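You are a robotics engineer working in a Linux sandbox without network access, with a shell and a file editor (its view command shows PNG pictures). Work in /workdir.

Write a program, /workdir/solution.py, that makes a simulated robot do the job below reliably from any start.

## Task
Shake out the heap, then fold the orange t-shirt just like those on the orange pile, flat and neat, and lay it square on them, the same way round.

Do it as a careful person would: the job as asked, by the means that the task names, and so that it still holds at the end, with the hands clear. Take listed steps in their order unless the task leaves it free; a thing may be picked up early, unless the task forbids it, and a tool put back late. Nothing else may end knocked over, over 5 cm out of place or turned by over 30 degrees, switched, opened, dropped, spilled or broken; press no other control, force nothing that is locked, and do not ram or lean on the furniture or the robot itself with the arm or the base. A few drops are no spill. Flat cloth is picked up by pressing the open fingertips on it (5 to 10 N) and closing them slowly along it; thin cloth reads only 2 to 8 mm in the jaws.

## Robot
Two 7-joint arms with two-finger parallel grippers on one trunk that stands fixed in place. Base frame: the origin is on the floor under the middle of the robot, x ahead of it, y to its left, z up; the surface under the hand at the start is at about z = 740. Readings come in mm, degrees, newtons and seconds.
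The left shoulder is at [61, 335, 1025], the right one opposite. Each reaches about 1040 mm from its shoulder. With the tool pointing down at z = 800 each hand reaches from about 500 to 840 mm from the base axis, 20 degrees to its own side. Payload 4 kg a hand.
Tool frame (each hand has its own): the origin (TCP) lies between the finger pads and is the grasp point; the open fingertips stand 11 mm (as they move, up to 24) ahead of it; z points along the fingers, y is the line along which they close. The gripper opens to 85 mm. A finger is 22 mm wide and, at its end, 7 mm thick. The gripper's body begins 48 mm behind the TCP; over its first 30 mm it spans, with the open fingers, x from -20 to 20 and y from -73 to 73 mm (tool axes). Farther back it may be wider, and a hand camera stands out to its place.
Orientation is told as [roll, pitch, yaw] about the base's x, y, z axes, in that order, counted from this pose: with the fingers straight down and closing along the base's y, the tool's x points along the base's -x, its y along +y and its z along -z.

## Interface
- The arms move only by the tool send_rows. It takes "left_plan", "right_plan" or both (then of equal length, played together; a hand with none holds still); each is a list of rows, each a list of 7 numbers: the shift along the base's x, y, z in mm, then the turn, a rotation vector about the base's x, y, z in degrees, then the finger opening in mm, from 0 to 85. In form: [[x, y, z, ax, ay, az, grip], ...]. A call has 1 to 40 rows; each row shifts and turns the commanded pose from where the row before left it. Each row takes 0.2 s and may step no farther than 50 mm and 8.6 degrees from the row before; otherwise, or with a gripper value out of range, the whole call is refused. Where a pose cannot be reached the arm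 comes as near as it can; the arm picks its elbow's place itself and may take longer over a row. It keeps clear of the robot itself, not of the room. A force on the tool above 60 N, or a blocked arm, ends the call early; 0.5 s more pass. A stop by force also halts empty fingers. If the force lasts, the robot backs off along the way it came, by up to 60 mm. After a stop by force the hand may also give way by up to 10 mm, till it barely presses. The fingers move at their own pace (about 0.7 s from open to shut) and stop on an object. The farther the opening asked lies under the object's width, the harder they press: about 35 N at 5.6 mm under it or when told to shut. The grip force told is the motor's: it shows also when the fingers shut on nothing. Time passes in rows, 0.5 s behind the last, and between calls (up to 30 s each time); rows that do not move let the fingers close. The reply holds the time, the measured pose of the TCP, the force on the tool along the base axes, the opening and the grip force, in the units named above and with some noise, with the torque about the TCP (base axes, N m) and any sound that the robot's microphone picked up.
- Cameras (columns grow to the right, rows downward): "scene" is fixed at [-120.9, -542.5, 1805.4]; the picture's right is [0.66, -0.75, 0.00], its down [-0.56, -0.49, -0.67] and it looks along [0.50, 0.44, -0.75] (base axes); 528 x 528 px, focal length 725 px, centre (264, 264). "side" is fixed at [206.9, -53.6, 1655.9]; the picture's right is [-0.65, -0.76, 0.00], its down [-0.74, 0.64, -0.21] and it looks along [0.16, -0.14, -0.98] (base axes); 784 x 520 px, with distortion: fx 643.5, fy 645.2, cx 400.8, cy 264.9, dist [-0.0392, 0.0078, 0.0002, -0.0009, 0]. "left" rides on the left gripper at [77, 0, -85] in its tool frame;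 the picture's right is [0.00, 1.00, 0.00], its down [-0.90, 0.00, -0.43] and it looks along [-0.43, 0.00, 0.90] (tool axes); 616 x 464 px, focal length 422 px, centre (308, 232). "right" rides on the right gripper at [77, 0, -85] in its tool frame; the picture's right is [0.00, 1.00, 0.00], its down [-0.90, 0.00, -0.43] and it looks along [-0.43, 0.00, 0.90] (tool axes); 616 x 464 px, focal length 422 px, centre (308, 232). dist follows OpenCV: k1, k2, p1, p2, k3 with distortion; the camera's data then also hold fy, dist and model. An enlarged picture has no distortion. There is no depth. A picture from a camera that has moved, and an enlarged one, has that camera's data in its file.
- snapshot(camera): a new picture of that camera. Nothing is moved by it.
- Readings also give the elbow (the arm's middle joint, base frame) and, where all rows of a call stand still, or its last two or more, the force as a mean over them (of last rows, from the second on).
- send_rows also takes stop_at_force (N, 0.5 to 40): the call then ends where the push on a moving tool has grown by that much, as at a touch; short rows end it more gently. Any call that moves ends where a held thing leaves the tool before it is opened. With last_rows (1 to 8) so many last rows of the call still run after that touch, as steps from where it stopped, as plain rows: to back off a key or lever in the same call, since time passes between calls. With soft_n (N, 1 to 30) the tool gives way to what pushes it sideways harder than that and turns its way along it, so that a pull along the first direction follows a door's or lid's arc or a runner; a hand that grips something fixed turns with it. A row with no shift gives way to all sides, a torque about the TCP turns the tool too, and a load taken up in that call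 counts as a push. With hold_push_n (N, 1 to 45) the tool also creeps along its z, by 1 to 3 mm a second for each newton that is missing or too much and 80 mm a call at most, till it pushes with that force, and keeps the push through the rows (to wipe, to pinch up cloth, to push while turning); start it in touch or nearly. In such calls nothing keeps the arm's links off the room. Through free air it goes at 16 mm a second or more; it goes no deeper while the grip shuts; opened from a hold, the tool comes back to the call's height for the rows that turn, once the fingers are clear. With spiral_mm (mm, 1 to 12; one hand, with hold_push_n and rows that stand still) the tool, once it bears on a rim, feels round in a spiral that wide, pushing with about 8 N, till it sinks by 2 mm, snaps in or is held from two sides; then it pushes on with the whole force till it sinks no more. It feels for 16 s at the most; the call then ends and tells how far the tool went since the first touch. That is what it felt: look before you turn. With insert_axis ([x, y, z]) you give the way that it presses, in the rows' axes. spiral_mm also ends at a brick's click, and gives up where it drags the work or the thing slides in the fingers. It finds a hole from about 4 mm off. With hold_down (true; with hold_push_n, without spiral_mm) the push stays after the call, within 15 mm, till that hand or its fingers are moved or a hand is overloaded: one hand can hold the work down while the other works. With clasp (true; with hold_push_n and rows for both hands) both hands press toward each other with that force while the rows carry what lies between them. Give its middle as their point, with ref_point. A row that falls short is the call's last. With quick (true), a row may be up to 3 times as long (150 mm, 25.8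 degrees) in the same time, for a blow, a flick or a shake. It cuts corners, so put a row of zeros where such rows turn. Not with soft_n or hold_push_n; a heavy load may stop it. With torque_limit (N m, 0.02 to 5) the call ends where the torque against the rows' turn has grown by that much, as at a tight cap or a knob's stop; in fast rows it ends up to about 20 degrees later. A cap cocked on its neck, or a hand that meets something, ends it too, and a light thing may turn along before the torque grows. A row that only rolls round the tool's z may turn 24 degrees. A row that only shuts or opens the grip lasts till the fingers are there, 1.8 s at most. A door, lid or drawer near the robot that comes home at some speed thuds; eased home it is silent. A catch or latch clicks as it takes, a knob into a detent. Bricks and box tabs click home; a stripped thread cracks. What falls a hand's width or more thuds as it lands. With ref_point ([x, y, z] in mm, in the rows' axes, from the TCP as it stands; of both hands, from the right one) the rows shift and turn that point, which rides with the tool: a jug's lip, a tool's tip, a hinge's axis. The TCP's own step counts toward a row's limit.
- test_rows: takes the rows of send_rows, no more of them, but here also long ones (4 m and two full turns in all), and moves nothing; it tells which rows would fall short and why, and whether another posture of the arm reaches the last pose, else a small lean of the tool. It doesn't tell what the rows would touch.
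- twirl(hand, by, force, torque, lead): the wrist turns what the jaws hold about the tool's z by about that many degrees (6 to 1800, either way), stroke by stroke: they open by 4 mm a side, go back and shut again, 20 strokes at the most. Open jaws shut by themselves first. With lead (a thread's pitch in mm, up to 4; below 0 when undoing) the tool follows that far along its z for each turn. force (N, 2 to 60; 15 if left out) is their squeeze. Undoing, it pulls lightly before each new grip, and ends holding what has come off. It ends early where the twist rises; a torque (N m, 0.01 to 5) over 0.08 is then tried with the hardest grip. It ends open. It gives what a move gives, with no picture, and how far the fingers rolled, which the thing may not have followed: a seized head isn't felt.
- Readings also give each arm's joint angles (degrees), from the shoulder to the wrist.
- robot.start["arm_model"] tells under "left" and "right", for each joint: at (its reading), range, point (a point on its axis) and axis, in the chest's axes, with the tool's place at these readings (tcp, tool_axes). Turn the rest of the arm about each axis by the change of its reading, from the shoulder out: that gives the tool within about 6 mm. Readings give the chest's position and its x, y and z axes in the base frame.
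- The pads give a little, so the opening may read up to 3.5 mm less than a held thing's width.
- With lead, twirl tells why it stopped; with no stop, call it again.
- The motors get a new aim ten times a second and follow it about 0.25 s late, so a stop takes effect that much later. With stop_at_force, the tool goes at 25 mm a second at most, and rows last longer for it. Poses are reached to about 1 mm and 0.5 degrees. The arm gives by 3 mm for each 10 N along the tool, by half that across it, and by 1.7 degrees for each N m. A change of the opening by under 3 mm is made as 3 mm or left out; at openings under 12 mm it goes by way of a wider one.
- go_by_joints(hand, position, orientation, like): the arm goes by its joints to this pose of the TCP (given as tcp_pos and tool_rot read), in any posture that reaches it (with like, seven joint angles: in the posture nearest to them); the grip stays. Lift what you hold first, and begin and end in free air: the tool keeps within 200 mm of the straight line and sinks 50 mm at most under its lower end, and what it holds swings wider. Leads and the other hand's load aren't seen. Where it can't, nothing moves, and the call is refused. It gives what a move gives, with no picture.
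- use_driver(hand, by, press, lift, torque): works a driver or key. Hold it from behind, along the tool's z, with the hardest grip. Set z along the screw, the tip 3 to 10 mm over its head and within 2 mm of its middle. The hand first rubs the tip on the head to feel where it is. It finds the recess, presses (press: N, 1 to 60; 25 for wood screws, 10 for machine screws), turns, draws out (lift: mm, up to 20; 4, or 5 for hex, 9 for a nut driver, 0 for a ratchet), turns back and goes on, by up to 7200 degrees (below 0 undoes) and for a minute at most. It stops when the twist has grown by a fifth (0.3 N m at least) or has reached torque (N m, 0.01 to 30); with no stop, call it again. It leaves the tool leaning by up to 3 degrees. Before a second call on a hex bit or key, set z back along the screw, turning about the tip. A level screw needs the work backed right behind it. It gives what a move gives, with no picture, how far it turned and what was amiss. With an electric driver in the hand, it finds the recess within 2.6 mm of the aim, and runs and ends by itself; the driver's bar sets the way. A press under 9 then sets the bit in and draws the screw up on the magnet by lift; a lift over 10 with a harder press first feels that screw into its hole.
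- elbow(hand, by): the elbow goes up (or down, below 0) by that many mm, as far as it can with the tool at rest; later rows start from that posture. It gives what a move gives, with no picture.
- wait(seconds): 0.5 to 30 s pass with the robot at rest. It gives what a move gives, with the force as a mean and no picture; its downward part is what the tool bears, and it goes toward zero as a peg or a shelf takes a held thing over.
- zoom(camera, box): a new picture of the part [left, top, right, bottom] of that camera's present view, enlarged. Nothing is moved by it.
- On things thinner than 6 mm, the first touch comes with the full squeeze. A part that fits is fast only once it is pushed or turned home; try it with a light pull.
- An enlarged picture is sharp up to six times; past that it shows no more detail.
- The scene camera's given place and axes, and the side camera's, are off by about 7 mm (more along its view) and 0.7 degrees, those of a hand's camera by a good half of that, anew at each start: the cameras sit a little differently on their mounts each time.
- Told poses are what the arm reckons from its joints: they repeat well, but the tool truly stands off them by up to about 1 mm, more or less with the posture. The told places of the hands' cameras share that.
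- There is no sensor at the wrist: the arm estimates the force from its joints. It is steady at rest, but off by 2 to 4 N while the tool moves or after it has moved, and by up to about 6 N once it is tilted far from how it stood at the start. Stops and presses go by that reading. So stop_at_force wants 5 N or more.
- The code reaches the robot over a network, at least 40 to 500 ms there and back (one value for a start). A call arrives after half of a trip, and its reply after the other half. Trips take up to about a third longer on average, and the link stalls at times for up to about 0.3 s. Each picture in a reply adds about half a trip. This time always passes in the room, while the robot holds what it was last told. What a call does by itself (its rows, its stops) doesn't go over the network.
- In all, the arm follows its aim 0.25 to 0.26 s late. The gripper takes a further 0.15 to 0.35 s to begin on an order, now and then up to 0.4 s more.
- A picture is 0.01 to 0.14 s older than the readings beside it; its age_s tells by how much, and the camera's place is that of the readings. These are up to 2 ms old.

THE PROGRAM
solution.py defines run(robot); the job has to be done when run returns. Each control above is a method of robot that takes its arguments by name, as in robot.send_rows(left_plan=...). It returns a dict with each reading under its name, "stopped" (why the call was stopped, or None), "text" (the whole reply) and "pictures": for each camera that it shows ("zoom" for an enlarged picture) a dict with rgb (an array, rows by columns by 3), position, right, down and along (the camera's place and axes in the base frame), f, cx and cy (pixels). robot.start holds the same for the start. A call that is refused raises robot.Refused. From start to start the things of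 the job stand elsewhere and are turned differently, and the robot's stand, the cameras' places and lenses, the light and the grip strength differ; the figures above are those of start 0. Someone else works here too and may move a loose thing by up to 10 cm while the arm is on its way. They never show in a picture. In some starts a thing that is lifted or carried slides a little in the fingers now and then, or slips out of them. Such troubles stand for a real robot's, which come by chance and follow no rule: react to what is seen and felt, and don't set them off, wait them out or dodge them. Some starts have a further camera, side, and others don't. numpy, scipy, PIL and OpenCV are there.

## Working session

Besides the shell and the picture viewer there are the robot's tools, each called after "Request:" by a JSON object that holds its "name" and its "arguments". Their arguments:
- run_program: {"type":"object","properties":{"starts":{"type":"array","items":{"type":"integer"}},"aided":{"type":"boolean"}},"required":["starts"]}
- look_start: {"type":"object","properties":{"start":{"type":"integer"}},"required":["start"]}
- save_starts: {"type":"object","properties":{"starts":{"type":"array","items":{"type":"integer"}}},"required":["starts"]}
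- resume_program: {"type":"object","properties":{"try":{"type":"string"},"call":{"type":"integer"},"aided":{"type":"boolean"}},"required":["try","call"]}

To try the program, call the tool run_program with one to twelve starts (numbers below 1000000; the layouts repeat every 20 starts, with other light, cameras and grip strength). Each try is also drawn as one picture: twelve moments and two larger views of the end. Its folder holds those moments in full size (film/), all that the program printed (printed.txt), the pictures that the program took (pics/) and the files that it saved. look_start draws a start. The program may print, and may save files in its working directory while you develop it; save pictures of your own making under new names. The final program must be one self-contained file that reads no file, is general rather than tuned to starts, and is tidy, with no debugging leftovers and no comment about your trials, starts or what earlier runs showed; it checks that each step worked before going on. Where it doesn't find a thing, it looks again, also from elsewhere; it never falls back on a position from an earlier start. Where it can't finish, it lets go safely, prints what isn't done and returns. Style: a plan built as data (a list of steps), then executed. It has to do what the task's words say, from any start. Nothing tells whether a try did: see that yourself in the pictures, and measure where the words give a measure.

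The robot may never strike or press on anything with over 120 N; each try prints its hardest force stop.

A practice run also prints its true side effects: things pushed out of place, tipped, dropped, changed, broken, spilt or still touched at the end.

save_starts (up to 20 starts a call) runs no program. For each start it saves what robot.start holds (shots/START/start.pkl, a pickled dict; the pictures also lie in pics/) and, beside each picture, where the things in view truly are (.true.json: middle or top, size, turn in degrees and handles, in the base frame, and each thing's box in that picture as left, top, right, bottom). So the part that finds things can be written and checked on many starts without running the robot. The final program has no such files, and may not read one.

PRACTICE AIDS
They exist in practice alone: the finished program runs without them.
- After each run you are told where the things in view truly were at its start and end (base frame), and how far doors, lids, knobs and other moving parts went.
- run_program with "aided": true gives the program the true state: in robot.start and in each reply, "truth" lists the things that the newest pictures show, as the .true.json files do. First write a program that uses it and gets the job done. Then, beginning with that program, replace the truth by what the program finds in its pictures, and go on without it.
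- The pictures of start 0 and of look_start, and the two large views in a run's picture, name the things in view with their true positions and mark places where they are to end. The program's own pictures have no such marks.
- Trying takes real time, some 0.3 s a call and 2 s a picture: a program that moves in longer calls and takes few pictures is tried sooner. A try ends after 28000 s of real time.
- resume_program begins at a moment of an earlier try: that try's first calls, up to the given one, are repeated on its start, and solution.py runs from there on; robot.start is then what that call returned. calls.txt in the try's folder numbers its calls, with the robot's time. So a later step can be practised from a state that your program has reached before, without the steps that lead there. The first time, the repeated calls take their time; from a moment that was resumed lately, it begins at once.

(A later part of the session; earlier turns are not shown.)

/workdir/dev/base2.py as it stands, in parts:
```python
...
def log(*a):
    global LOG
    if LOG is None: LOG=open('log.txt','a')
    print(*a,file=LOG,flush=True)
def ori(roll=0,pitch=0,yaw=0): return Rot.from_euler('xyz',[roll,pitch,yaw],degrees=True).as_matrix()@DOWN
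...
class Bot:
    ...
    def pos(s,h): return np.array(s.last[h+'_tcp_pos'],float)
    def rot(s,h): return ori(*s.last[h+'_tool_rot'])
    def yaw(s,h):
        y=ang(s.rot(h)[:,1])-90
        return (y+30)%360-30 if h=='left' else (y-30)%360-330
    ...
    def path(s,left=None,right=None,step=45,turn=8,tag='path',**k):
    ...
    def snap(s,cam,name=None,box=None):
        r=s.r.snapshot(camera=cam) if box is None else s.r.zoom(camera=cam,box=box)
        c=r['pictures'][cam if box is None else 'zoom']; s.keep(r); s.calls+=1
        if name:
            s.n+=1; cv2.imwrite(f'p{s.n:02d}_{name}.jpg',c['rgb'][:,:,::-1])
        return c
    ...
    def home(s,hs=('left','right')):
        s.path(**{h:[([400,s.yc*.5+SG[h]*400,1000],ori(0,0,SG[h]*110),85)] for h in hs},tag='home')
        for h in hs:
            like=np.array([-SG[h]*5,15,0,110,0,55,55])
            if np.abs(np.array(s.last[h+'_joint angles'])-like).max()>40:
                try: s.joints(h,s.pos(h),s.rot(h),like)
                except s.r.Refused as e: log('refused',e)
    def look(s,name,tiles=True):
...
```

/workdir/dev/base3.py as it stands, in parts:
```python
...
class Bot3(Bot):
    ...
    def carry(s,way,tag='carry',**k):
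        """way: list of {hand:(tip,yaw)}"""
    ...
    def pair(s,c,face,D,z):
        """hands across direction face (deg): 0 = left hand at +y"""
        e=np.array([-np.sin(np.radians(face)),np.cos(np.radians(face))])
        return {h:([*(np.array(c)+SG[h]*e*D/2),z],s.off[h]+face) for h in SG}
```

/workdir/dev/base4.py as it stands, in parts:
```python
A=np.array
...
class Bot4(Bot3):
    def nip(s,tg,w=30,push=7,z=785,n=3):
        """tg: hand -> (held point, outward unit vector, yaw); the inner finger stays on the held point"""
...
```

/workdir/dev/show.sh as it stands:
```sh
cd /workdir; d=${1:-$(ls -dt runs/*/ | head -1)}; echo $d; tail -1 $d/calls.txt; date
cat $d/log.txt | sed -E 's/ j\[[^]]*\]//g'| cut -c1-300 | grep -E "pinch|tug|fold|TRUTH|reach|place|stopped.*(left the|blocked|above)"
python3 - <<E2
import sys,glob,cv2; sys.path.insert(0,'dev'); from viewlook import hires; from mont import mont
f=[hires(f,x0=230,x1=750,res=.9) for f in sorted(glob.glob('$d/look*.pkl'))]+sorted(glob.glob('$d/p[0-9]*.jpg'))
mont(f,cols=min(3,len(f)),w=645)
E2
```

Request:
{"name": "resume_program", "arguments": {"try": "007_start1", "call": 171, "aided": true}}

```text
start 1: the program ran to its end; ended at 373 s after 23 calls; force stops 0; side effects: none; picture: runs/008_start1/film.png
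truly, at the start (base frame, mm): orange t-shirt middle [417.0, -16.0, 777.0], its own corners (two of the hem, then the upper outer ends) [[405.0, 52.0, 742.0], [435.0, 8.0, 742.0], [427.0, -127.0, 741.0], [354.0, -2.0, 745.0]], the middle of its top edge [410.0, -50.0, 797.0], 16% lying open; folded orange t-shirt middle [404.0, -440.0, 771.0], turned -77.0 degrees; folded orange t-shirt middle [415.0, -427.0, 750.0], turned -80.0 degrees
truly, at the end (base frame, mm): orange t-shirt middle [470.0, 129.0, 755.0], its own corners (two of the hem, then the upper outer ends) [[427.0, 217.0, 749.0], [551.0, 211.0, 752.0], [461.0, 153.0, 749.0], [486.0, 154.0, 745.0]], the middle of its top edge [511.0, 232.0, 747.0], 27% lying open; folded orange t-shirt middle [404.0, -440.0, 771.0], turned -77.0 degrees; folded orange t-shirt middle [415.0, -427.0, 750.0], turned -80.0 degrees
```

```bash
bash /workdir/dev/show.sh
```

```text
runs/008_start1/
194 372.8 s send_rows
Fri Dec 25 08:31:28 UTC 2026
#3 pinch t=343.2 real=14  | l [558.5, -197.0, 770.5] [   4    4 -180] F[-2.1, -1.7, 5.3] w3.6 | r [401.3, -206.1, 768.0] [  0   0 -90] F[-3.4, -0.8, 6.6] w3.1 
#4 fold t=347.9 real=30  | l [559.8, 182.0, 785.8] [   0    0 -180] F[-2.0, -0.6, 1.2] w3.1 | r [402.4, 188.7, 787.4] [  0   0 -90] F[-0.1, -1.5, 0.6] w3.1 
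TRUTH half call=18 {'own_corners': [[427.0, 217.0, 749.0], [551.0, 211.0, 752.0], [461.0, 153.0, 749.0], [486.0, 154.0, 745.0]], 'neck': [511.0, 232.0, 747.0], 'lies_open': 0.27, 'top_z': 783.0, 'corners': [[345.0, 57.0, 758.0], [548.0, 1.0, 755.0], [600.0, 203.0, 742.0], [423.0, 262.0, 771.0]]}
```

View /workdir/dev/o.jpg

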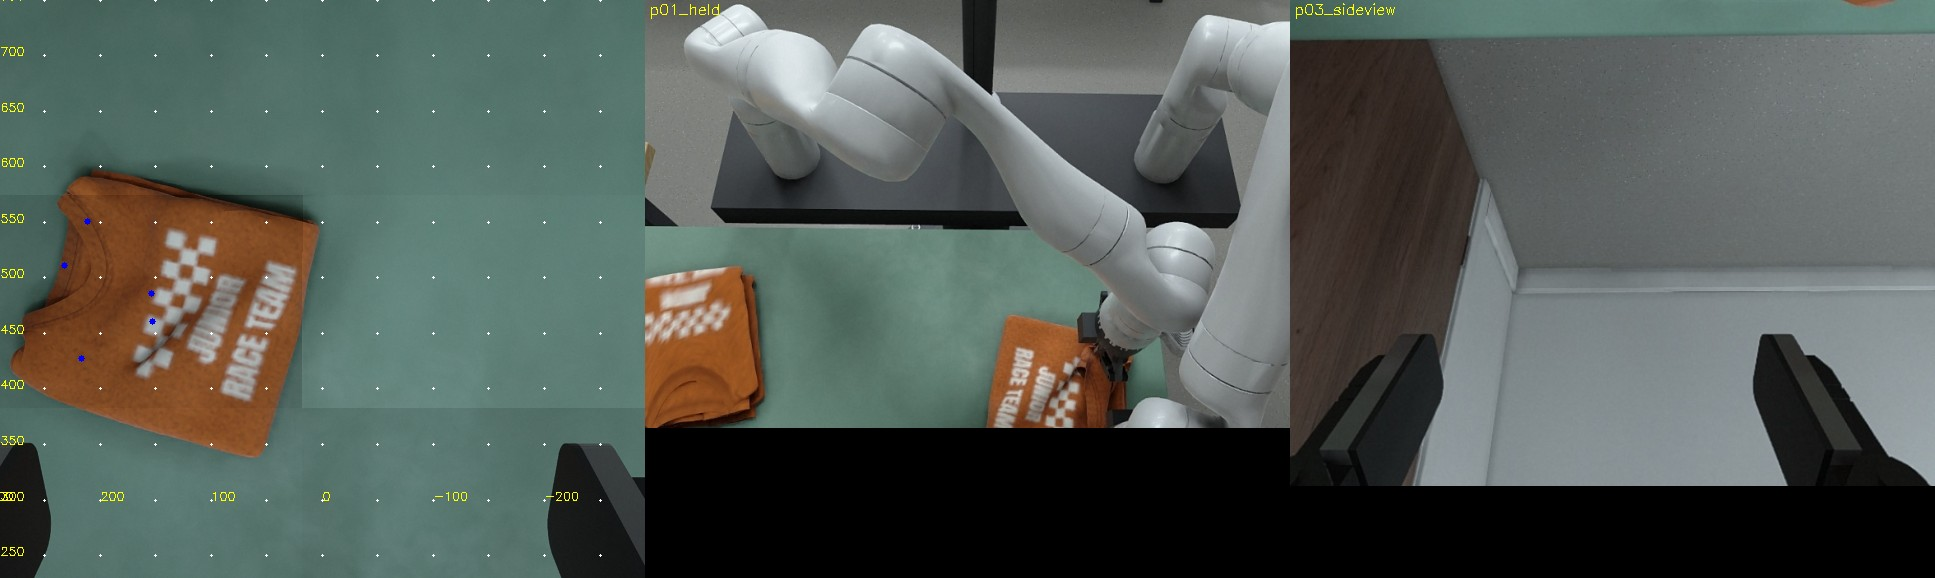

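```bash
cd /workdir; cat > dev/e8.py <<'E'
def run(robot):
    b=Bot4(robot); b.yc=yc=0; b.yw=dict(left=b.yaw('left'),right=b.yaw('right'))
    h='right'; c=A([478.,135])
    b.grip[h]=85
    b.carry([{h:([*c,860],-60)},{h:([*c,800],-60)}])
    b.path(right=[(b.pos(h)-[0,0,65],None,85)],step=5,stop_at_force=6,tag='touch')
    p=b.pos(h)
    b.path(right=[(None,None,85,2),([480,-10,p[2]],ori(0,0,-135),85,16)],hold_push_n=6,tag='place slide')
    b.path(right=[(b.pos(h)+[0,0,100],None,85)]); b.home(); b.look('slid')
E
cat dev/base2.py dev/base3.py dev/base4.py dev/e8.py > solution.py; python3 -c "import solution"
```

```text
(no output)
```

Request:
{"name": "resume_program", "arguments": {"try": "008_start1", "call": 194, "aided": true}}

```text
start 1: the program ran to its end; ended at 400 s after 17 calls; force stops 0; side effects: none; picture: runs/009_start1/film.png
truly, at the start (base frame, mm): orange t-shirt middle [417.0, -16.0, 777.0], its own corners (two of the hem, then the upper outer ends) [[405.0, 52.0, 742.0], [435.0, 8.0, 742.0], [427.0, -127.0, 741.0], [354.0, -2.0, 745.0]], the middle of its top edge [410.0, -50.0, 797.0], 16% lying open; folded orange t-shirt middle [404.0, -440.0, 771.0], turned -77.0 degrees; folded orange t-shirt middle [415.0, -427.0, 750.0], turned -80.0 degrees
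truly, at the end (base frame, mm): orange t-shirt middle [472.0, -2.0, 754.0], its own corners (two of the hem, then the upper outer ends) [[545.0, 65.0, 750.0], [574.0, -55.0, 752.0], [493.0, 15.0, 749.0], [500.0, -9.0, 745.0]], the middle of its top edge [583.0, -11.0, 746.0], 26% lying open; folded orange t-shirt middle [404.0, -440.0, 771.0], turned -77.0 degrees; folded orange t-shirt middle [415.0, -427.0, 750.0], turned -80.0 degrees
```

```bash
bash /workdir/dev/show.sh; grep touch $(ls -dt /workdir/runs/*/ | head -1)/log.txt
```

```text
runs/009_start1/
211 399.5 s send_rows
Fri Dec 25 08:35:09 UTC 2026
#3 place slide t=384.4 real=32  | r [480.5, -7.6, 758.3] [   0    0 -134] F[-1.1, 2.3, 5.8] w85.7 
TRUTH slid call=15 {'own_corners': [[545.0, 65.0, 750.0], [574.0, -55.0, 752.0], [493.0, 15.0, 749.0], [500.0, -9.0, 745.0]], 'neck': [583.0, -11.0, 746.0], 'lies_open': 0.26, 'top_z': 785.0, 'corners': [[364.0, 97.0, 759.0], [372.0, -113.0, 753.0], [581.0, -104.0, 742.0], [583.0, 80.0, 774.0]]}
#2 touch t=380.1 real=8  | r [478.3, 135.7, 759.5] [  0   0 -60] F[0.5, 0.3, 4.0] w85.3 j[ 37  62 -25  63  25  60  57] 
```

View /workdir/dev/o.jpg

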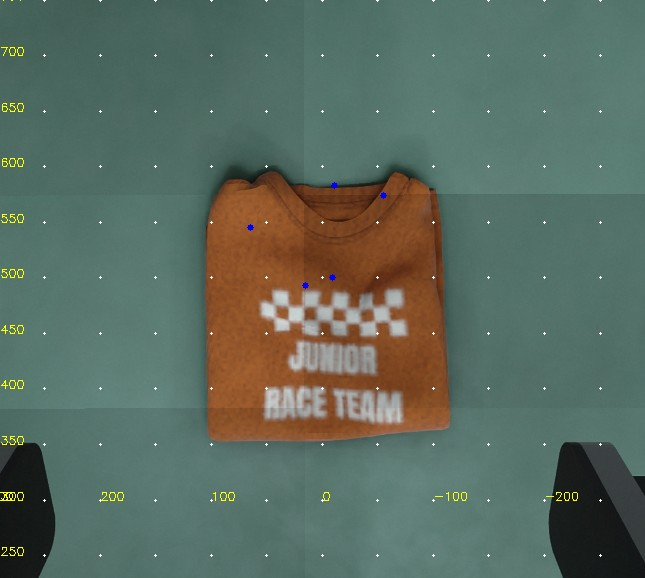

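```bash
cd /workdir; cat > dev/e9.py <<'E'
def run(robot):
    b=Bot4(robot); b.yc=yc=0
    X=A([1.,0]); Y=A([0,1.])
    tg=dict(left=(A([550.,78]),X,90),right=(A([550.,-80]),X,-270))
    b.nip(tg,w=45,push=9)
    b.off=dict(left=90,right=-270); D=158
    c=A([404.,-440]); f=13; e=A([np.cos(np.radians(f)),np.sin(np.radians(f))]); R=195
    b.carry([b.pair([520,0],0,D,840),b.pair([440,0],0,D,950),b.pair([400,-30],0,D,1030)],step=30,tag='place lift')
    b.snap('side','held'); b.snap('scene','held')
    s0=78-R-15
    b.carry([b.pair(c+e*s0,f,D,1030)],step=30,tag='place over')
    b.snap('scene','over')
    b.carry([b.pair(c+e*(s0+(R+15)*u),f,D,792+R*v) for u,v in((0.02,1.02),(.25,.9),(.6,.62),(.88,.25),(1,0.02))],step=20,tag='place lay')
    b.path(**{h:[(None,None,30)] for h in tg},tag='open')
    b.path(**{h:[(b.pos(h)-50*b.rot(h)[:,2]+[0,0,20],None,30,4),(b.pos(h)-90*b.rot(h)[:,2]+[0,0,90],None,30)] for h in tg},tag='rise')
    b.home()
    b.path(right=[([420,-440,1000],ori(0,25,-180),85)]); c=b.snap('right','pile'); log('TRUTH',b.truth)
    b.path(right=[([420,-230,830],ori(0,-35,-90))]); b.snap('right','pileside',[108,60,508,360])
E
cat dev/base2.py dev/base3.py dev/base4.py dev/e9.py > solution.py; python3 -c "import solution"
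```

```text
(no output)
```

Request:
{"name": "resume_program", "arguments": {"try": "009_start1", "call": 211, "aided": true}}

```text
start 1: the program ran to its end; ended at 439 s after 16 calls; force stops 0; side effects: none; picture: runs/010_start1/film.png
truly, at the start (base frame, mm): orange t-shirt middle [417.0, -16.0, 777.0], its own corners (two of the hem, then the upper outer ends) [[405.0, 52.0, 742.0], [435.0, 8.0, 742.0], [427.0, -127.0, 741.0], [354.0, -2.0, 745.0]], the middle of its top edge [410.0, -50.0, 797.0], 16% lying open; folded orange t-shirt middle [404.0, -440.0, 771.0], turned -77.0 degrees; folded orange t-shirt middle [415.0, -427.0, 750.0], turned -80.0 degrees
truly, at the end (base frame, mm): orange t-shirt middle [377.0, -444.0, 793.0], its own corners (two of the hem, then the upper outer ends) [[396.0, -348.0, 784.0], [502.0, -475.0, 791.0], [387.0, -413.0, 803.0], [409.0, -446.0, 790.0]], the middle of its top edge [514.0, -433.0, 783.0], 31% lying open; folded orange t-shirt middle [415.0, -427.0, 750.0], turned -80.0 degrees; folded orange t-shirt middle [404.0, -440.0, 771.0], turned -77.0 degrees
```

```bash
bash /workdir/dev/show.sh
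```

```text
runs/010_start1/
227 438.4 s zoom
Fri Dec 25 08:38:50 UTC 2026
#3 pinch t=410.8 real=23  | l [550.7, 76.8, 772.2] [ 0  0 90] F[-1.8, -1.1, 6.8] w4.0 | r [551.6, -79.4, 771.4] [ 0 -1 90] F[-0.1, -0.3, 6.9] w4.8 
#4 place lift t=414.2 real=38  | l [399.5, 50.0, 1047.6] [ 0  0 90] F[-0.1, -1.4, -1.0] w4.0 | r [398.8, -109.0, 1046.8] [ 0  1 90] F[-1.8, -0.2, -3.4] w4.4 
#7 place over t=419.3 real=59  | l [255.4, -385.4, 1051.1] [ -1  21 103] F[-2.1, 0.8, 1.5] w4.0 | r [293.6, -546.1, 1050.8] [  0   0 103] F[-0.9, -0.4, -0.2] w4.4 
#9 place lay t=423.8 real=81  | l [459.2, -340.4, 818.1] [ -4  14 102] F[-3.0, -0.7, 1.3] w4.0 | r [498.5, -499.2, 818.7] [  0   0 103] F[-2.7, -0.5, -1.3] w4.4 
TRUTH {'name': 'orange t-shirt', 'centre': [377.0, -444.0, 793.0], 'corners': [[246.0, -370.0, 759.0], [317.0, -581.0, 802.0], [529.0, -508.0, 804.0], [490.0, -332.0, 800.0]], 'top_z': 825.0, 'own_corners': [[396.0, -348.0, 784.0], [502.0, -475.0, 791.0], [387.0, -413.0, 803.0], [409.0, -446.0, 790.
```

View /workdir/dev/o.jpg

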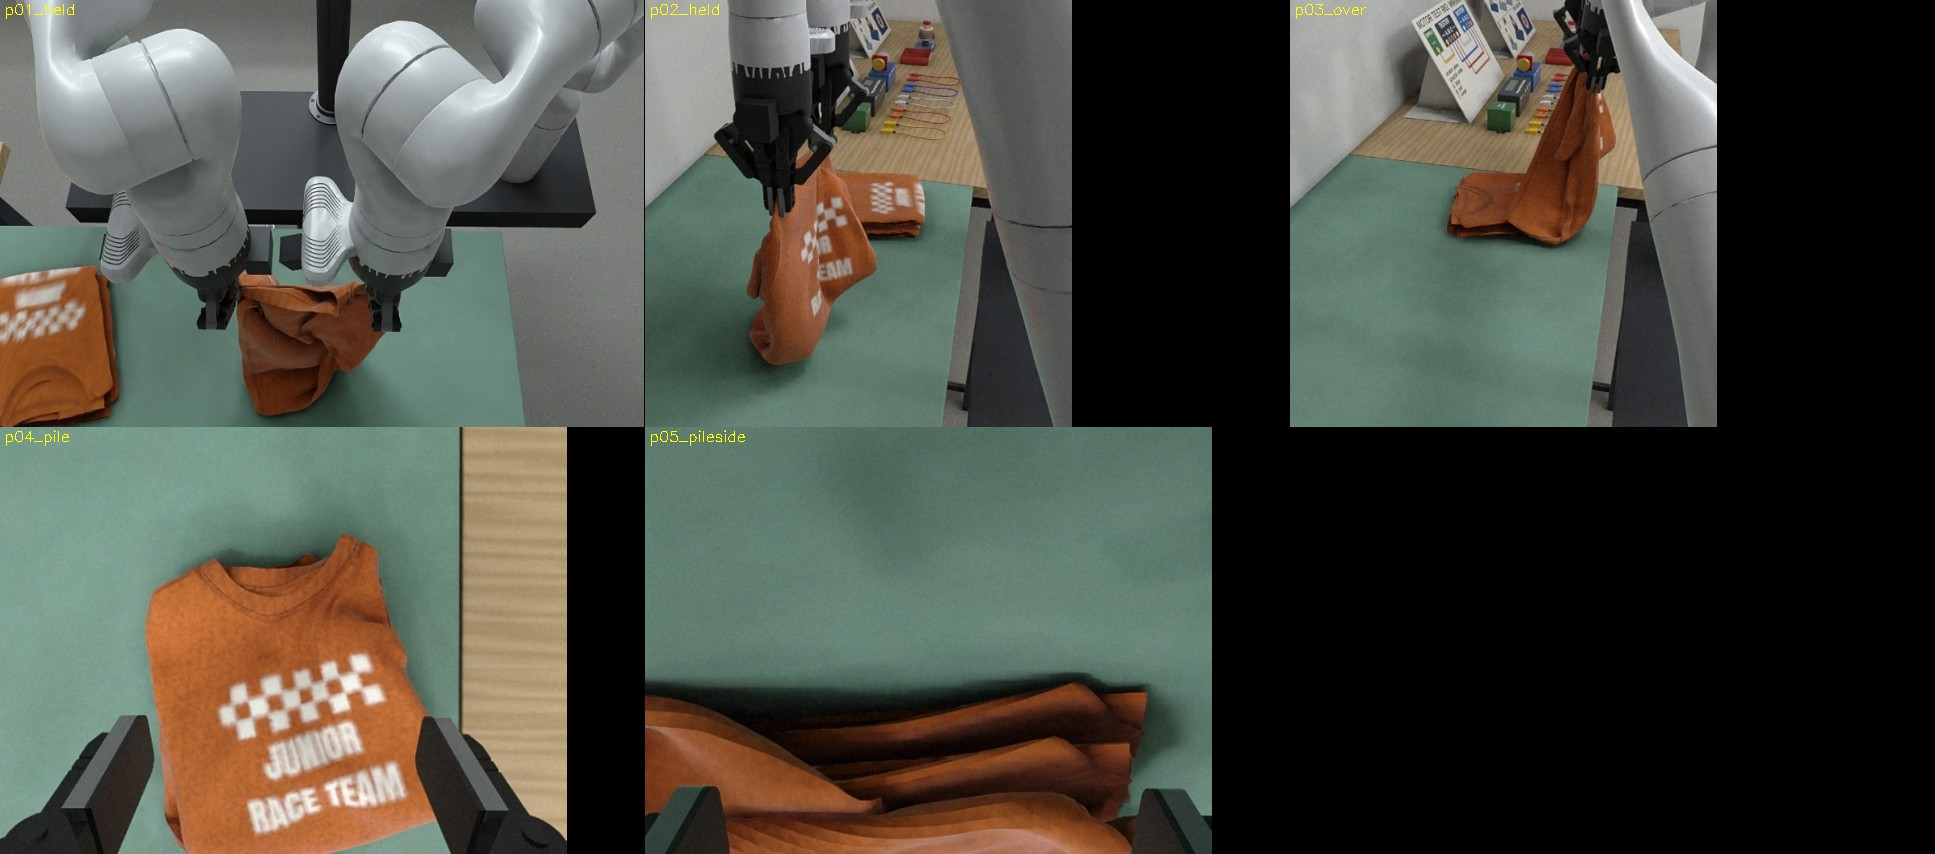

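```bash
cd /workdir; ls; ls dev runs; wc -l dev/*.py; cat dev/base2.py
```

```text
dev
pics
runs
shots
solution.py
start0
dev:
all_left.jpg
all_right.jpg
all_scene.jpg
all_side.jpg
base0.py
base1.py
base2.py
base3.py
base4.py
e1.py
e2.py
e3.py
e4.py
e5.py
e6.py
e7.py
e8.py
e9.py
kin.py
mont.py
o.jpg
o1.jpg
ov.py
rect.py
show.sh
t.py
viewlook.py

runs:
002_start0
003_start0
003_start1
003_start2
003_start7
004_start0
004_start1
004_start11
004_start14
004_start17
004_start18
004_start2
004_start3
004_start4
004_start7
004_start8
004_start9
005_start1
006_start1
007_start1
008_start1
009_start1
010_start1
   35 dev/base0.py
   71 dev/base1.py
  149 dev/base2.py
   40 dev/base3.py
   21 dev/base4.py
   19 dev/e1.py
   53 dev/e2.py
   23 dev/e3.py
   13 dev/e4.py
   12 dev/e5.py
    7 dev/e6.py
   10 dev/e7.py
    9 dev/e8.py
   18 dev/e9.py
   32 dev/kin.py
   14 dev/mont.py
   21 dev/ov.py
   17 dev/rect.py
   16 dev/t.py
   25 dev/viewlook.py
  605 total
import time, pickle
import numpy as np, cv2
from scipy.spatial.transform import Rotation as Rot
np.set_printoptions(precision=1,suppress=True)
DOWN=np.diag([-1.,1.,-1.])
SG=dict(left=1,right=-1)
LOG=None
def log(*a):
    global LOG
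    if LOG is None: LOG=open('log.txt','a')
    print(*a,file=LOG,flush=True)
def ori(roll=0,pitch=0,yaw=0): return Rot.from_euler('xyz',[roll,pitch,yaw],degrees=True).as_matrix()@DOWN
def rpy(R): return [float(a) for a in Rot.from_matrix(R@DOWN).as_euler('xyz',degrees=True)]
def unit(v): v=np.asarray(v,float); return v/max(np.linalg.norm(v),1e-9)
def ang(v): return np.degrees(np.arctan2(v[1],v[0]))
def proj(c,P):
    d=np.asarray(P,float)-np.array(c['position']); z=d@np.array(c['along'])
    return d@np.array(c['right'])/z*c['f']+c['cx'],d@np.array(c['down'])/z*c['f']+c['cy']
X0,Y0,RES=860,380,1.0
GX,GY=np.meshgrid(X0-RES*np.arange(700),Y0-RES*np.arange(900),indexing='ij')
def ortho(c,z=746):
    u,v=proj(c,np.dstack([GX,GY,GX*0+z]))
    return cv2.remap(c['rgb'],u.astype('f4'),v.astype('f4'),cv2.INTER_LINEAR)
def px(p): return (int(round((Y0-p[1])/RES)),int(round((X0-p[0])/RES)))
def orange(im):
    f=cv2.GaussianBlur(im,(0,0),1).astype(float)+3
    return (f[...,0]>1.5*f[...,1])&(f[...,0]>2.1*f[...,2])
class Bot:
    def __init__(s,robot):
        s.r=robot; s.last=robot.start; s.grip={h:float(np.clip(robot.start[h+'_grip_width'],0,85)) for h in SG}; s.n=0; s.t0=time.time(); s.truth=None; s.calls=0; s.pile=None
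        for h in s.grip:
            if s.grip[h]<20: s.grip[h]=0
        s.keep(robot.start); s.yc=0
    def keep(s,r):
        for t in r.get('truth') or []:
            if t['name']=='orange t-shirt': s.truth=t
            if t['name']=='folded orange t-shirt' and t['centre'][2]>765: s.pile=t
    def pos(s,h): return np.array(s.last[h+'_tcp_pos'],float)
    def rot(s,h): return ori(*s.last[h+'_tool_rot'])
    def yaw(s,h):
        y=ang(s.rot(h)[:,1])-90
        return (y+30)%360-30 if h=='left' else (y-30)%360-330
    def note(s,tag,hs=SG):
        L=s.last; s.calls+=1
        log(f"#{s.calls} {tag} t={L['t']} real={time.time()-s.t0:.0f} {(L['stopped'] or '')[:70]}",*[f"| {h[0]} {L[h+'_tcp_pos']} {np.round(L[h+'_tool_rot']).astype(int)} F{L[h+'_force']} w{L[h+'_grip_width']} j{np.round(L[h+'_joint angles']).astype(int)}" for h in hs],[l for l in L['text'].split('\n') if 'reach' in l or 'sound' in l or 'heard' in l] or '')
    def send(s,tag='rows',**k):
        s.last=s.r.send_rows(**k); s.note(tag,[h for h in SG if h+'_plan' in k]); return s.last
    def wait(s,t): s.last=s.r.wait(seconds=t); s.note('wait')
    def joints(s,h,p,R,like=None):
        k={} if like is None else dict(like=[float(a) for a in like])
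        s.last=s.r.go_by_joints(hand=h,position=[float(a) for a in p],orientation=rpy(R),**k); s.note('joints',[h])
    def path(s,left=None,right=None,step=45,turn=8,tag='path',**k):
        tg={h:t for h,t in(('left',left),('right',right)) if t is not None}
        cur={h:(s.pos(h),s.rot(h)) for h in tg}; rows={h:[] for h in tg}
        for i in range(len(next(iter(tg.values())))):
            D={}; n=1; G={}
            for h in tg:
                t=tuple(tg[h][i])+(None,)*4
                p=cur[h][0] if t[0] is None else np.array(t[0],float); R=cur[h][1] if t[1] is None else t[1]
                G[h]=(s.grip[h],s.grip[h] if t[2] is None else t[2]); s.grip[h]=G[h][1]
                D[h]=np.r_[p-cur[h][0],Rot.from_matrix(R@cur[h][1].T).as_rotvec(degrees=True)]; cur[h]=(p,R)
                n=int(max(n,t[3] or 1,np.ceil(np.linalg.norm(D[h][:3])/step),np.ceil(np.linalg.norm(D[h][3:])/turn)))
            for h in tg: rows[h]+=[[*map(float,D[h]/n),float(G[h][0]+(G[h][1]-G[h][0])*(j+1)/n)] for j in range(n)]
        N=len(next(iter(rows.values())))
        for a in range(0,N,40):
            s.send(tag,**{h+'_plan':r[a:a+40] for h,r in rows.items()},**k)
        return s.last
    def snap(s,cam,name=None,box=None):
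        r=s.r.snapshot(camera=cam) if box is None else s.r.zoom(camera=cam,box=box)
        c=r['pictures'][cam if box is None else 'zoom']; s.keep(r); s.calls+=1
        if name:
            s.n+=1; cv2.imwrite(f'p{s.n:02d}_{name}.jpg',c['rgb'][:,:,::-1])
        return c
    # ---- higher level
    def home(s,hs=('left','right')):
        s.path(**{h:[([400,s.yc*.5+SG[h]*400,1000],ori(0,0,SG[h]*110),85)] for h in hs},tag='home')
        for h in hs:
            like=np.array([-SG[h]*5,15,0,110,0,55,55])
            if np.abs(np.array(s.last[h+'_joint angles'])-like).max()>40:
                try: s.joints(h,s.pos(h),s.rot(h),like)
                except s.r.Refused as e: log('refused',e)
    def look(s,name,tiles=True):
        yc=s.yc
        s.path(left=[([450,yc+100,1150],ori(0,20,165),85),([455,yc,1270],ori(0,25,180),85)],tag='look')
        a=s.snap('left')
        zs=[s.snap('left',box=bx) for bx in([100,20,320,186],[296,20,516,186],[100,170,320,336],[296,170,516,336],[100,298,320,464],[296,298,516,464])] if tiles else []
        s.path(left=[(None,None,0)],tag='shut')
        b=s.snap('left')
        s.n+=1
        pickle.dump(dict(a=a,b=b,z=zs,truth=s.truth,yc=yc,pile=s.pile),open(f'look{s.n:02d}_{name}.pkl','wb'))
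        A,B=ortho(a),ortho(b)
        ch=lambda I:cv2.blur(I.max(2).astype('f4')-I.min(2),(9,9))
        im=np.where((ch(B)>ch(A)+6)[...,None],B,A)
        o=im[:,:,::-1].copy()
        if s.truth:
            for p,t in zip(s.truth['own_corners']+[s.truth['neck']],['H','h','S','s','N']): cv2.circle(o,px(p),4,(255,0,0),-1); cv2.putText(o,t,px(p),0,1.2,(255,255,0),2)
            log('TRUTH',name,f'call={s.calls}',{k:s.truth[k] for k in('own_corners','neck','lies_open','top_z','corners')})
            cv2.putText(o,str(s.truth['lies_open']),(px((0,yc+280))[0],80),0,1.2,(255,255,255),2)
        c0=px((0,yc+340))[0]
        cv2.imwrite(f'top{s.n:02d}_{name}.jpg',o[:,c0:c0+700])
        s.path(left=[([420,yc+200,1080],ori(0,10,130),85)],tag='unlook')
        s.home(('left',))
        m=orange(im)&(GY>yc-310)&(GY<yc+300)&(GX>200)&(GX<845)
        n,lab,st,_=cv2.connectedComponentsWithStats(m.astype('u1')); m=lab==1+np.argmax(st[1:,4])
        cs=cv2.findContours(m.astype('u1'),cv2.RETR_EXTERNAL,cv2.CHAIN_APPROX_NONE)[0][0][:,0]
        s.im=im; s.mask=cv2.fillPoly(np.zeros(m.shape,'u1'),[cs],1)>0
        return np.c_[X0-cs[:,1]*RES,Y0-cs[:,0]*RES]
    def yawfor(s,h,a,mid=110):
        y=a-90
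        return y+180*round((SG[h]*mid-y)/180)
    def pinch(s,tg,w=40,push=7):
        """tg: hand -> (xy, yaw)"""
        s.path(**{h:[([*(p+[0,SG[h]*30]),900],ori(0,0,(y+s.yaw(h))/2),w),([*p,830],ori(0,0,y),w),([*p,785],None,w)] for h,(p,y) in tg.items()},tag='above')
        s.path(**{h:[([*p,755],None,w)] for h,(p,y) in tg.items()},step=5,stop_at_force=6,tag='touch')
        rows=[[0,0,0,0,0,0,w]]+[[.3*(-1)**i,0,0,0,0,0,w*(1-(i+1)/6)] for i in range(6)]+[[0]*7]
        s.send('pinch',**{h+'_plan':rows for h in tg},hold_push_n=push)
        for h in tg: s.grip[h]=0
    def shake(s,hs,n=2):
        sh=[[0,0,-90,0,0,0,0],[0,0,90,0,0,0,0]]*n+[[60,0,0,0,0,0,0],[-120,0,0,0,0,0,0],[120,0,0,0,0,0,0],[-60,0,0,0,0,0,0]]+[[0]*7]*2
        s.send('shake',**{h+'_plan':sh for h in hs},quick=True)
    def inside(s,p,r=30):
        q=np.c_[GX[s.mask],GY[s.mask]]; q=q[np.linalg.norm(q-p[:2],axis=1)<r]
        return q.mean(0) if len(q) else np.array(p[:2])
    def one(s,p,d):
        yc=s.yc
        s.pinch({'left':(p,s.yawfor('left',ang(d)))})
        s.path(left=[(s.pos('left')+[0,0,80],None),([450,yc-20,1100],ori(0,15,115)),([440,yc-60,1300],ori(0,35,115))],tag='raise')
        s.shake(['left'])
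        s.path(left=[([470,yc-190,1220],ori(0,30,115)),([470,yc,950],ori(0,15,100)),([470,yc+220,790],ori(0,10,90))],tag='lay')
        s.path(left=[(None,None,60),([470,yc+240,900],None,85)],tag='release')
        s.home(('left',))
    def two(s,p,q,L=None,x1=700,x0=300):
        yc=s.yc
        if p[1]<q[1]: p,q=q,p
        a=ang(p-q)-90
        s.pinch({'left':(p,90+a),'right':(q,-90+a)})
        D=np.linalg.norm(p-q)
        def at(x,z,l,t): return {h:([x,yc+SG[h]*l/2,z],ori(0,t,SG[h]*90)) for h in SG}
        def go(*w,**k): return s.path(**{h:[x[h] for x in w] for h in SG},**k)
        go({h:(s.pos(h)+[0,0,80],None) for h in SG},at(440,1050,D*.95,10),at(430,1230,D*.95,20),tag='raise2')
        s.shake(SG,1)
        go(at(430,1230,max(D+20,L or 520),20),step=10,stop_at_force=6,tag='stretch')
        D=np.linalg.norm(s.pos('left')-s.pos('right'))-10
        go(at(430,1230,D,20),tag='relax')
        s.shake(SG,2)
        s.snap('scene','hang2'); log('TRUTH hang',D,s.truth)
        go(at(x0+30,1200,D,20),at(x0+60,1080,D,15),at(x0+220,880,D,10),at(x1,785,D,5),tag='lay2')
        s.path(**{h:[(None,None,50),(s.pos(h)+[-10,0,60],None,60),(s.pos(h)+[-60,0,150],None,85)] for h in SG},tag='release')
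        s.home()
```

```bash
cd /workdir; cat dev/base3.py dev/base4.py; for f in dev/e7.py dev/e8.py dev/e9.py; do echo "#### $f"; cat $f; done; cat dev/show.sh dev/mont.py dev/viewlook.py
```

```text
TIP=22.
def shoulder(h): return np.array([60.,SG[h]*335.,1025.])
def lean(h,tip,least=0):
    d=tip-shoulder(h); r=np.hypot(*d[:2]); t=np.radians(np.arange(least,86,1.))
    wr=r-332*np.sin(t); wz=d[2]+332*np.cos(t); D=np.hypot(wr,wz)
    fore=np.arctan2(wz,wr)-np.arccos(np.clip((D*D+314**2-421**2)/(2*D*314),-1,1))
    bad=np.maximum(D-712,0)+5*np.maximum(np.degrees(fore-t)+90-108,0)
    bad+=np.maximum(np.minimum(60+wr*d[0]/r-490,1025+wz-1210),0)
    return float(np.degrees(t[np.argmin(bad+t*1e-3)]))
def hold(h,tip,yaw,least=0):
    tip=np.array(tip,float); d=unit([*(tip-shoulder(h))[:2],0])
    R=Rot.from_rotvec(np.cross(d,[0,0,1])*np.radians(lean(h,tip,least))).as_matrix()@ori(0,0,yaw)
    return tip-TIP*R[:,2],R
class Bot3(Bot):
    def tip(s,h): return s.pos(h)+TIP*s.rot(h)[:,2]
    def carry(s,way,tag='carry',**k):
        """way: list of {hand:(tip,yaw)}"""
        cur={h:(s.tip(h),s.yw[h]) for h in way[0]}; out={h:[] for h in cur}
        for w in way:
            n=int(max(np.ceil(max(np.linalg.norm(np.array(w[h][0])-cur[h][0])/130,abs(w[h][1]-cur[h][1])/40,.1)) for h in cur))
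            for i in range(1,n+1):
                for h in cur: out[h].append(hold(h,cur[h][0]+(np.array(w[h][0])-cur[h][0])*i/n,cur[h][1]+(w[h][1]-cur[h][1])*i/n))
            cur={h:(np.array(w[h][0],float),w[h][1]) for h in cur}
        for h in cur: s.yw[h]=cur[h][1]
        return s.path(**out,tag=tag,**k)
    def pinch(s,tg,w=40,push=7,z=785):
        s.yw=getattr(s,'yw',{})
        for h in tg: s.yw[h]=s.yaw(h); s.grip[h]=w
        s.carry([{h:([*(p+[0,SG[h]*40]),900],y) for h,(p,y) in tg.items()},{h:([*p,z+30],y) for h,(p,y) in tg.items()},{h:([*p,z-22],y) for h,(p,y) in tg.items()}],tag='above')
        s.path(**{h:[(s.pos(h)-[0,0,z-755],None,w)] for h in tg},step=5,stop_at_force=6,tag='touch')
        rows=[[0,0,0,0,0,0,w/2],[0]*7]
        s.send('pinch',**{h+'_plan':rows for h in tg},hold_push_n=push)
        for h in tg: s.grip[h]=0
    def release(s,hs,w=25,up=60):
        s.path(**{h:[(None,None,w)] for h in hs},tag='open')
        s.path(**{h:[(s.pos(h)+[0,0,up],None,w,4),(s.pos(h)+[0,SG[h]*40,up+90],None,w)] for h in hs},tag='rise')
    def pair(s,c,face,D,z):
        """hands across direction face (deg): 0 = left hand at +y"""
        e=np.array([-np.sin(np.radians(face)),np.cos(np.radians(face))])
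        return {h:([*(np.array(c)+SG[h]*e*D/2),z],s.off[h]+face) for h in SG}
A=np.array
def K(b): return np.array(b.truth['own_corners']+[b.truth['neck']])[:,:2]
class Bot4(Bot3):
    def nip(s,tg,w=30,push=7,z=785,n=3):
        """tg: hand -> (held point, outward unit vector, yaw); the inner finger stays on the held point"""
        s.yw=getattr(s,'yw',{})
        for h in tg: s.yw[h]=s.yaw(h); s.grip[h]=w
        c={h:(p+o*(w/2-2),y) for h,(p,o,y) in tg.items()}
        s.carry([{h:([*(p+[0,SG[h]*40]),900],y) for h,(p,y) in c.items()},{h:([*p,z+30],y) for h,(p,y) in c.items()},{h:([*p,z-22],y) for h,(p,y) in c.items()}],tag='above')
        s.path(**{h:[(s.pos(h)-[0,0,z-755],None,w)] for h in tg},step=5,stop_at_force=6,tag='touch')
        s.send('pinch',**{h+'_plan':[[*map(float,-o*(w/2-2)/n),0,0,0,0,w*(1-(i+1)/n)] for i in range(n)]+[[0]*7] for h,(p,o,y) in tg.items()},hold_push_n=push)
        for h in tg: s.grip[h]=0
    def fold(s,tg,c,n,hi=.6,z1=756,step=20):
        way=[]
        for t in np.linspace(0,np.pi,7)[1:]:
            w={}
            for h,(p,o,y) in tg.items():
                r=(p-c)@n
                w[h]=([*(p-n*r*(1-np.cos(t))),744+hi*r*np.sin(t)**1.0+(z1-744)*min(1,t/1.)],y)
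            way.append(w)
        s.carry(way,step=step,tag='fold')
#### dev/e7.py
def run(robot):
    b=Bot4(robot); b.yc=yc=0
    X=A([1.,0]); Y=A([0,1.])
    tg=dict(left=(A([560.,-197]),-Y,180),right=(A([402.,-205]),-X,-90))
    b.nip(tg); b.fold(tg,A([0,-8.]),-Y,hi=.55,z1=768,step=30)
    b.snap('side','held')
    b.path(**{h:[(None,None,30)] for h in tg},tag='open')
    b.path(**{h:[(b.pos(h)+[0,55,0],None,30,5),(b.pos(h)+[0,65,70],None,30,3),(b.pos(h)+[0,40*SG[h],150],None,30)] for h in tg},tag='wipe')
    b.home(); b.look('half')
    b.path(left=[([480,330,830],ori(0,-30,90),85)]); b.snap('left','sideview'); b.home()
#### dev/e8.py
def run(robot):
    b=Bot4(robot); b.yc=yc=0; b.yw=dict(left=b.yaw('left'),right=b.yaw('right'))
    h='right'; c=A([478.,135])
    b.grip[h]=85
    b.carry([{h:([*c,860],-60)},{h:([*c,800],-60)}])
    b.path(right=[(b.pos(h)-[0,0,65],None,85)],step=5,stop_at_force=6,tag='touch')
    p=b.pos(h)
    b.path(right=[(None,None,85,2),([480,-10,p[2]],ori(0,0,-135),85,16)],hold_push_n=6,tag='place slide')
    b.path(right=[(b.pos(h)+[0,0,100],None,85)]); b.home(); b.look('slid')
#### dev/e9.py
def run(robot):
    b=Bot4(robot); b.yc=yc=0
    X=A([1.,0]); Y=A([0,1.])
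    tg=dict(left=(A([550.,78]),X,90),right=(A([550.,-80]),X,-270))
    b.nip(tg,w=45,push=9)
    b.off=dict(left=90,right=-270); D=158
    c=A([404.,-440]); f=13; e=A([np.cos(np.radians(f)),np.sin(np.radians(f))]); R=195
    b.carry([b.pair([520,0],0,D,840),b.pair([440,0],0,D,950),b.pair([400,-30],0,D,1030)],step=30,tag='place lift')
    b.snap('side','held'); b.snap('scene','held')
    s0=78-R-15
    b.carry([b.pair(c+e*s0,f,D,1030)],step=30,tag='place over')
    b.snap('scene','over')
    b.carry([b.pair(c+e*(s0+(R+15)*u),f,D,792+R*v) for u,v in((0.02,1.02),(.25,.9),(.6,.62),(.88,.25),(1,0.02))],step=20,tag='place lay')
    b.path(**{h:[(None,None,30)] for h in tg},tag='open')
    b.path(**{h:[(b.pos(h)-50*b.rot(h)[:,2]+[0,0,20],None,30,4),(b.pos(h)-90*b.rot(h)[:,2]+[0,0,90],None,30)] for h in tg},tag='rise')
    b.home()
    b.path(right=[([420,-440,1000],ori(0,25,-180),85)]); c=b.snap('right','pile'); log('TRUTH',b.truth)
    b.path(right=[([420,-230,830],ori(0,-35,-90))]); b.snap('right','pileside',[108,60,508,360])
cd /workdir; d=${1:-$(ls -dt runs/*/ | head -1)}; echo $d; tail -1 $d/calls.txt; date
cat $d/log.txt | sed -E 's/ j\[[^]]*\]//g'| cut -c1-300 | grep -E "pinch|tug|fold|TRUTH|reach|place|stopped.*(left the|blocked|above)"
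python3 - <<E2
import sys,glob,cv2; sys.path.insert(0,'dev'); from viewlook import hires; from mont import mont
f=[hires(f,x0=230,x1=750,res=.9) for f in sorted(glob.glob('$d/look*.pkl'))]+sorted(glob.glob('$d/p[0-9]*.jpg'))
mont(f,cols=min(3,len(f)),w=645)
E2
import sys, cv2, numpy as np, os
def mont(files,out='/workdir/dev/o.jpg',cols=3,w=616,h=None):
    ims=[]
    for f in files:
        im=cv2.imread(f) if isinstance(f,str) else f
        if h is None: h=int(w*im.shape[0]/im.shape[1])
        k=min(w/im.shape[1],h/im.shape[0]); t=cv2.resize(im,None,fx=k,fy=k,interpolation=cv2.INTER_AREA)[:h,:w]
        o=np.zeros((h,w,3),np.uint8); o[:t.shape[0],:t.shape[1]]=t
        if isinstance(f,str): cv2.putText(o,os.path.basename(f)[:-4],(4,14),0,.5,(0,255,255),1)
        ims.append(o)
    while len(ims)%cols: ims.append(np.zeros((h,w,3),np.uint8))
    cv2.imwrite(out,np.vstack([np.hstack(ims[i:i+cols]) for i in range(0,len(ims),cols)]),[cv2.IMWRITE_JPEG_QUALITY,90])
if __name__=='__main__':
    mont(sys.argv[3:],cols=int(sys.argv[1]),w=int(sys.argv[2]))
import sys,pickle,numpy as np,cv2
sys.path.insert(0,'/workdir/dev')
from base2 import proj
def hires(f,x1=780,x0=260,y1=None,y0=None,res=.7,z=745,grid=True):
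    d=pickle.load(open(f,'rb')); yc=d['yc']
    if y1 is None: y1,y0=yc+290,yc-290
    X,Y=np.meshgrid(np.arange(x1,x0,-res),np.arange(y1,y0,-res),indexing='ij')
    out=None
    for c in [d['a']]+d['z']:
        u,v=proj(c,np.dstack([X,Y,X*0+z])); im=cv2.remap(c['rgb'],u.astype('f4'),v.astype('f4'),1)
        ok=(u>0)&(v>0)&(u<c['rgb'].shape[1]-1)&(v<c['rgb'].shape[0]-1)
        out=im if out is None else np.where(ok[...,None],im,out)
    o=np.ascontiguousarray(out[:,:,::-1])
    if grid:
        for x in range(0,900,50):
            for y in range(-700,400,50):
                p=(int((y1-y)/res),int((x1-x)/res)); cv2.circle(o,p,1,(255,255,255),-1)
                if x==300 and y%100==0: cv2.putText(o,str(y),p,0,.4,(0,255,255))
            cv2.putText(o,str(x),(0,int((x1-x)/res)),0,.4,(0,255,255))
        t=d['truth']
        if t:
            for p in t['own_corners']+[t['neck']]: cv2.circle(o,(int((y1-p[1])/res),int((x1-p[0])/res)),3,(255,0,0),-1)
    return o
if __name__=='__main__':
    cv2.imwrite('/workdir/dev/o.jpg',np.hstack([hires(f) for f in sys.argv[1:]]))
```

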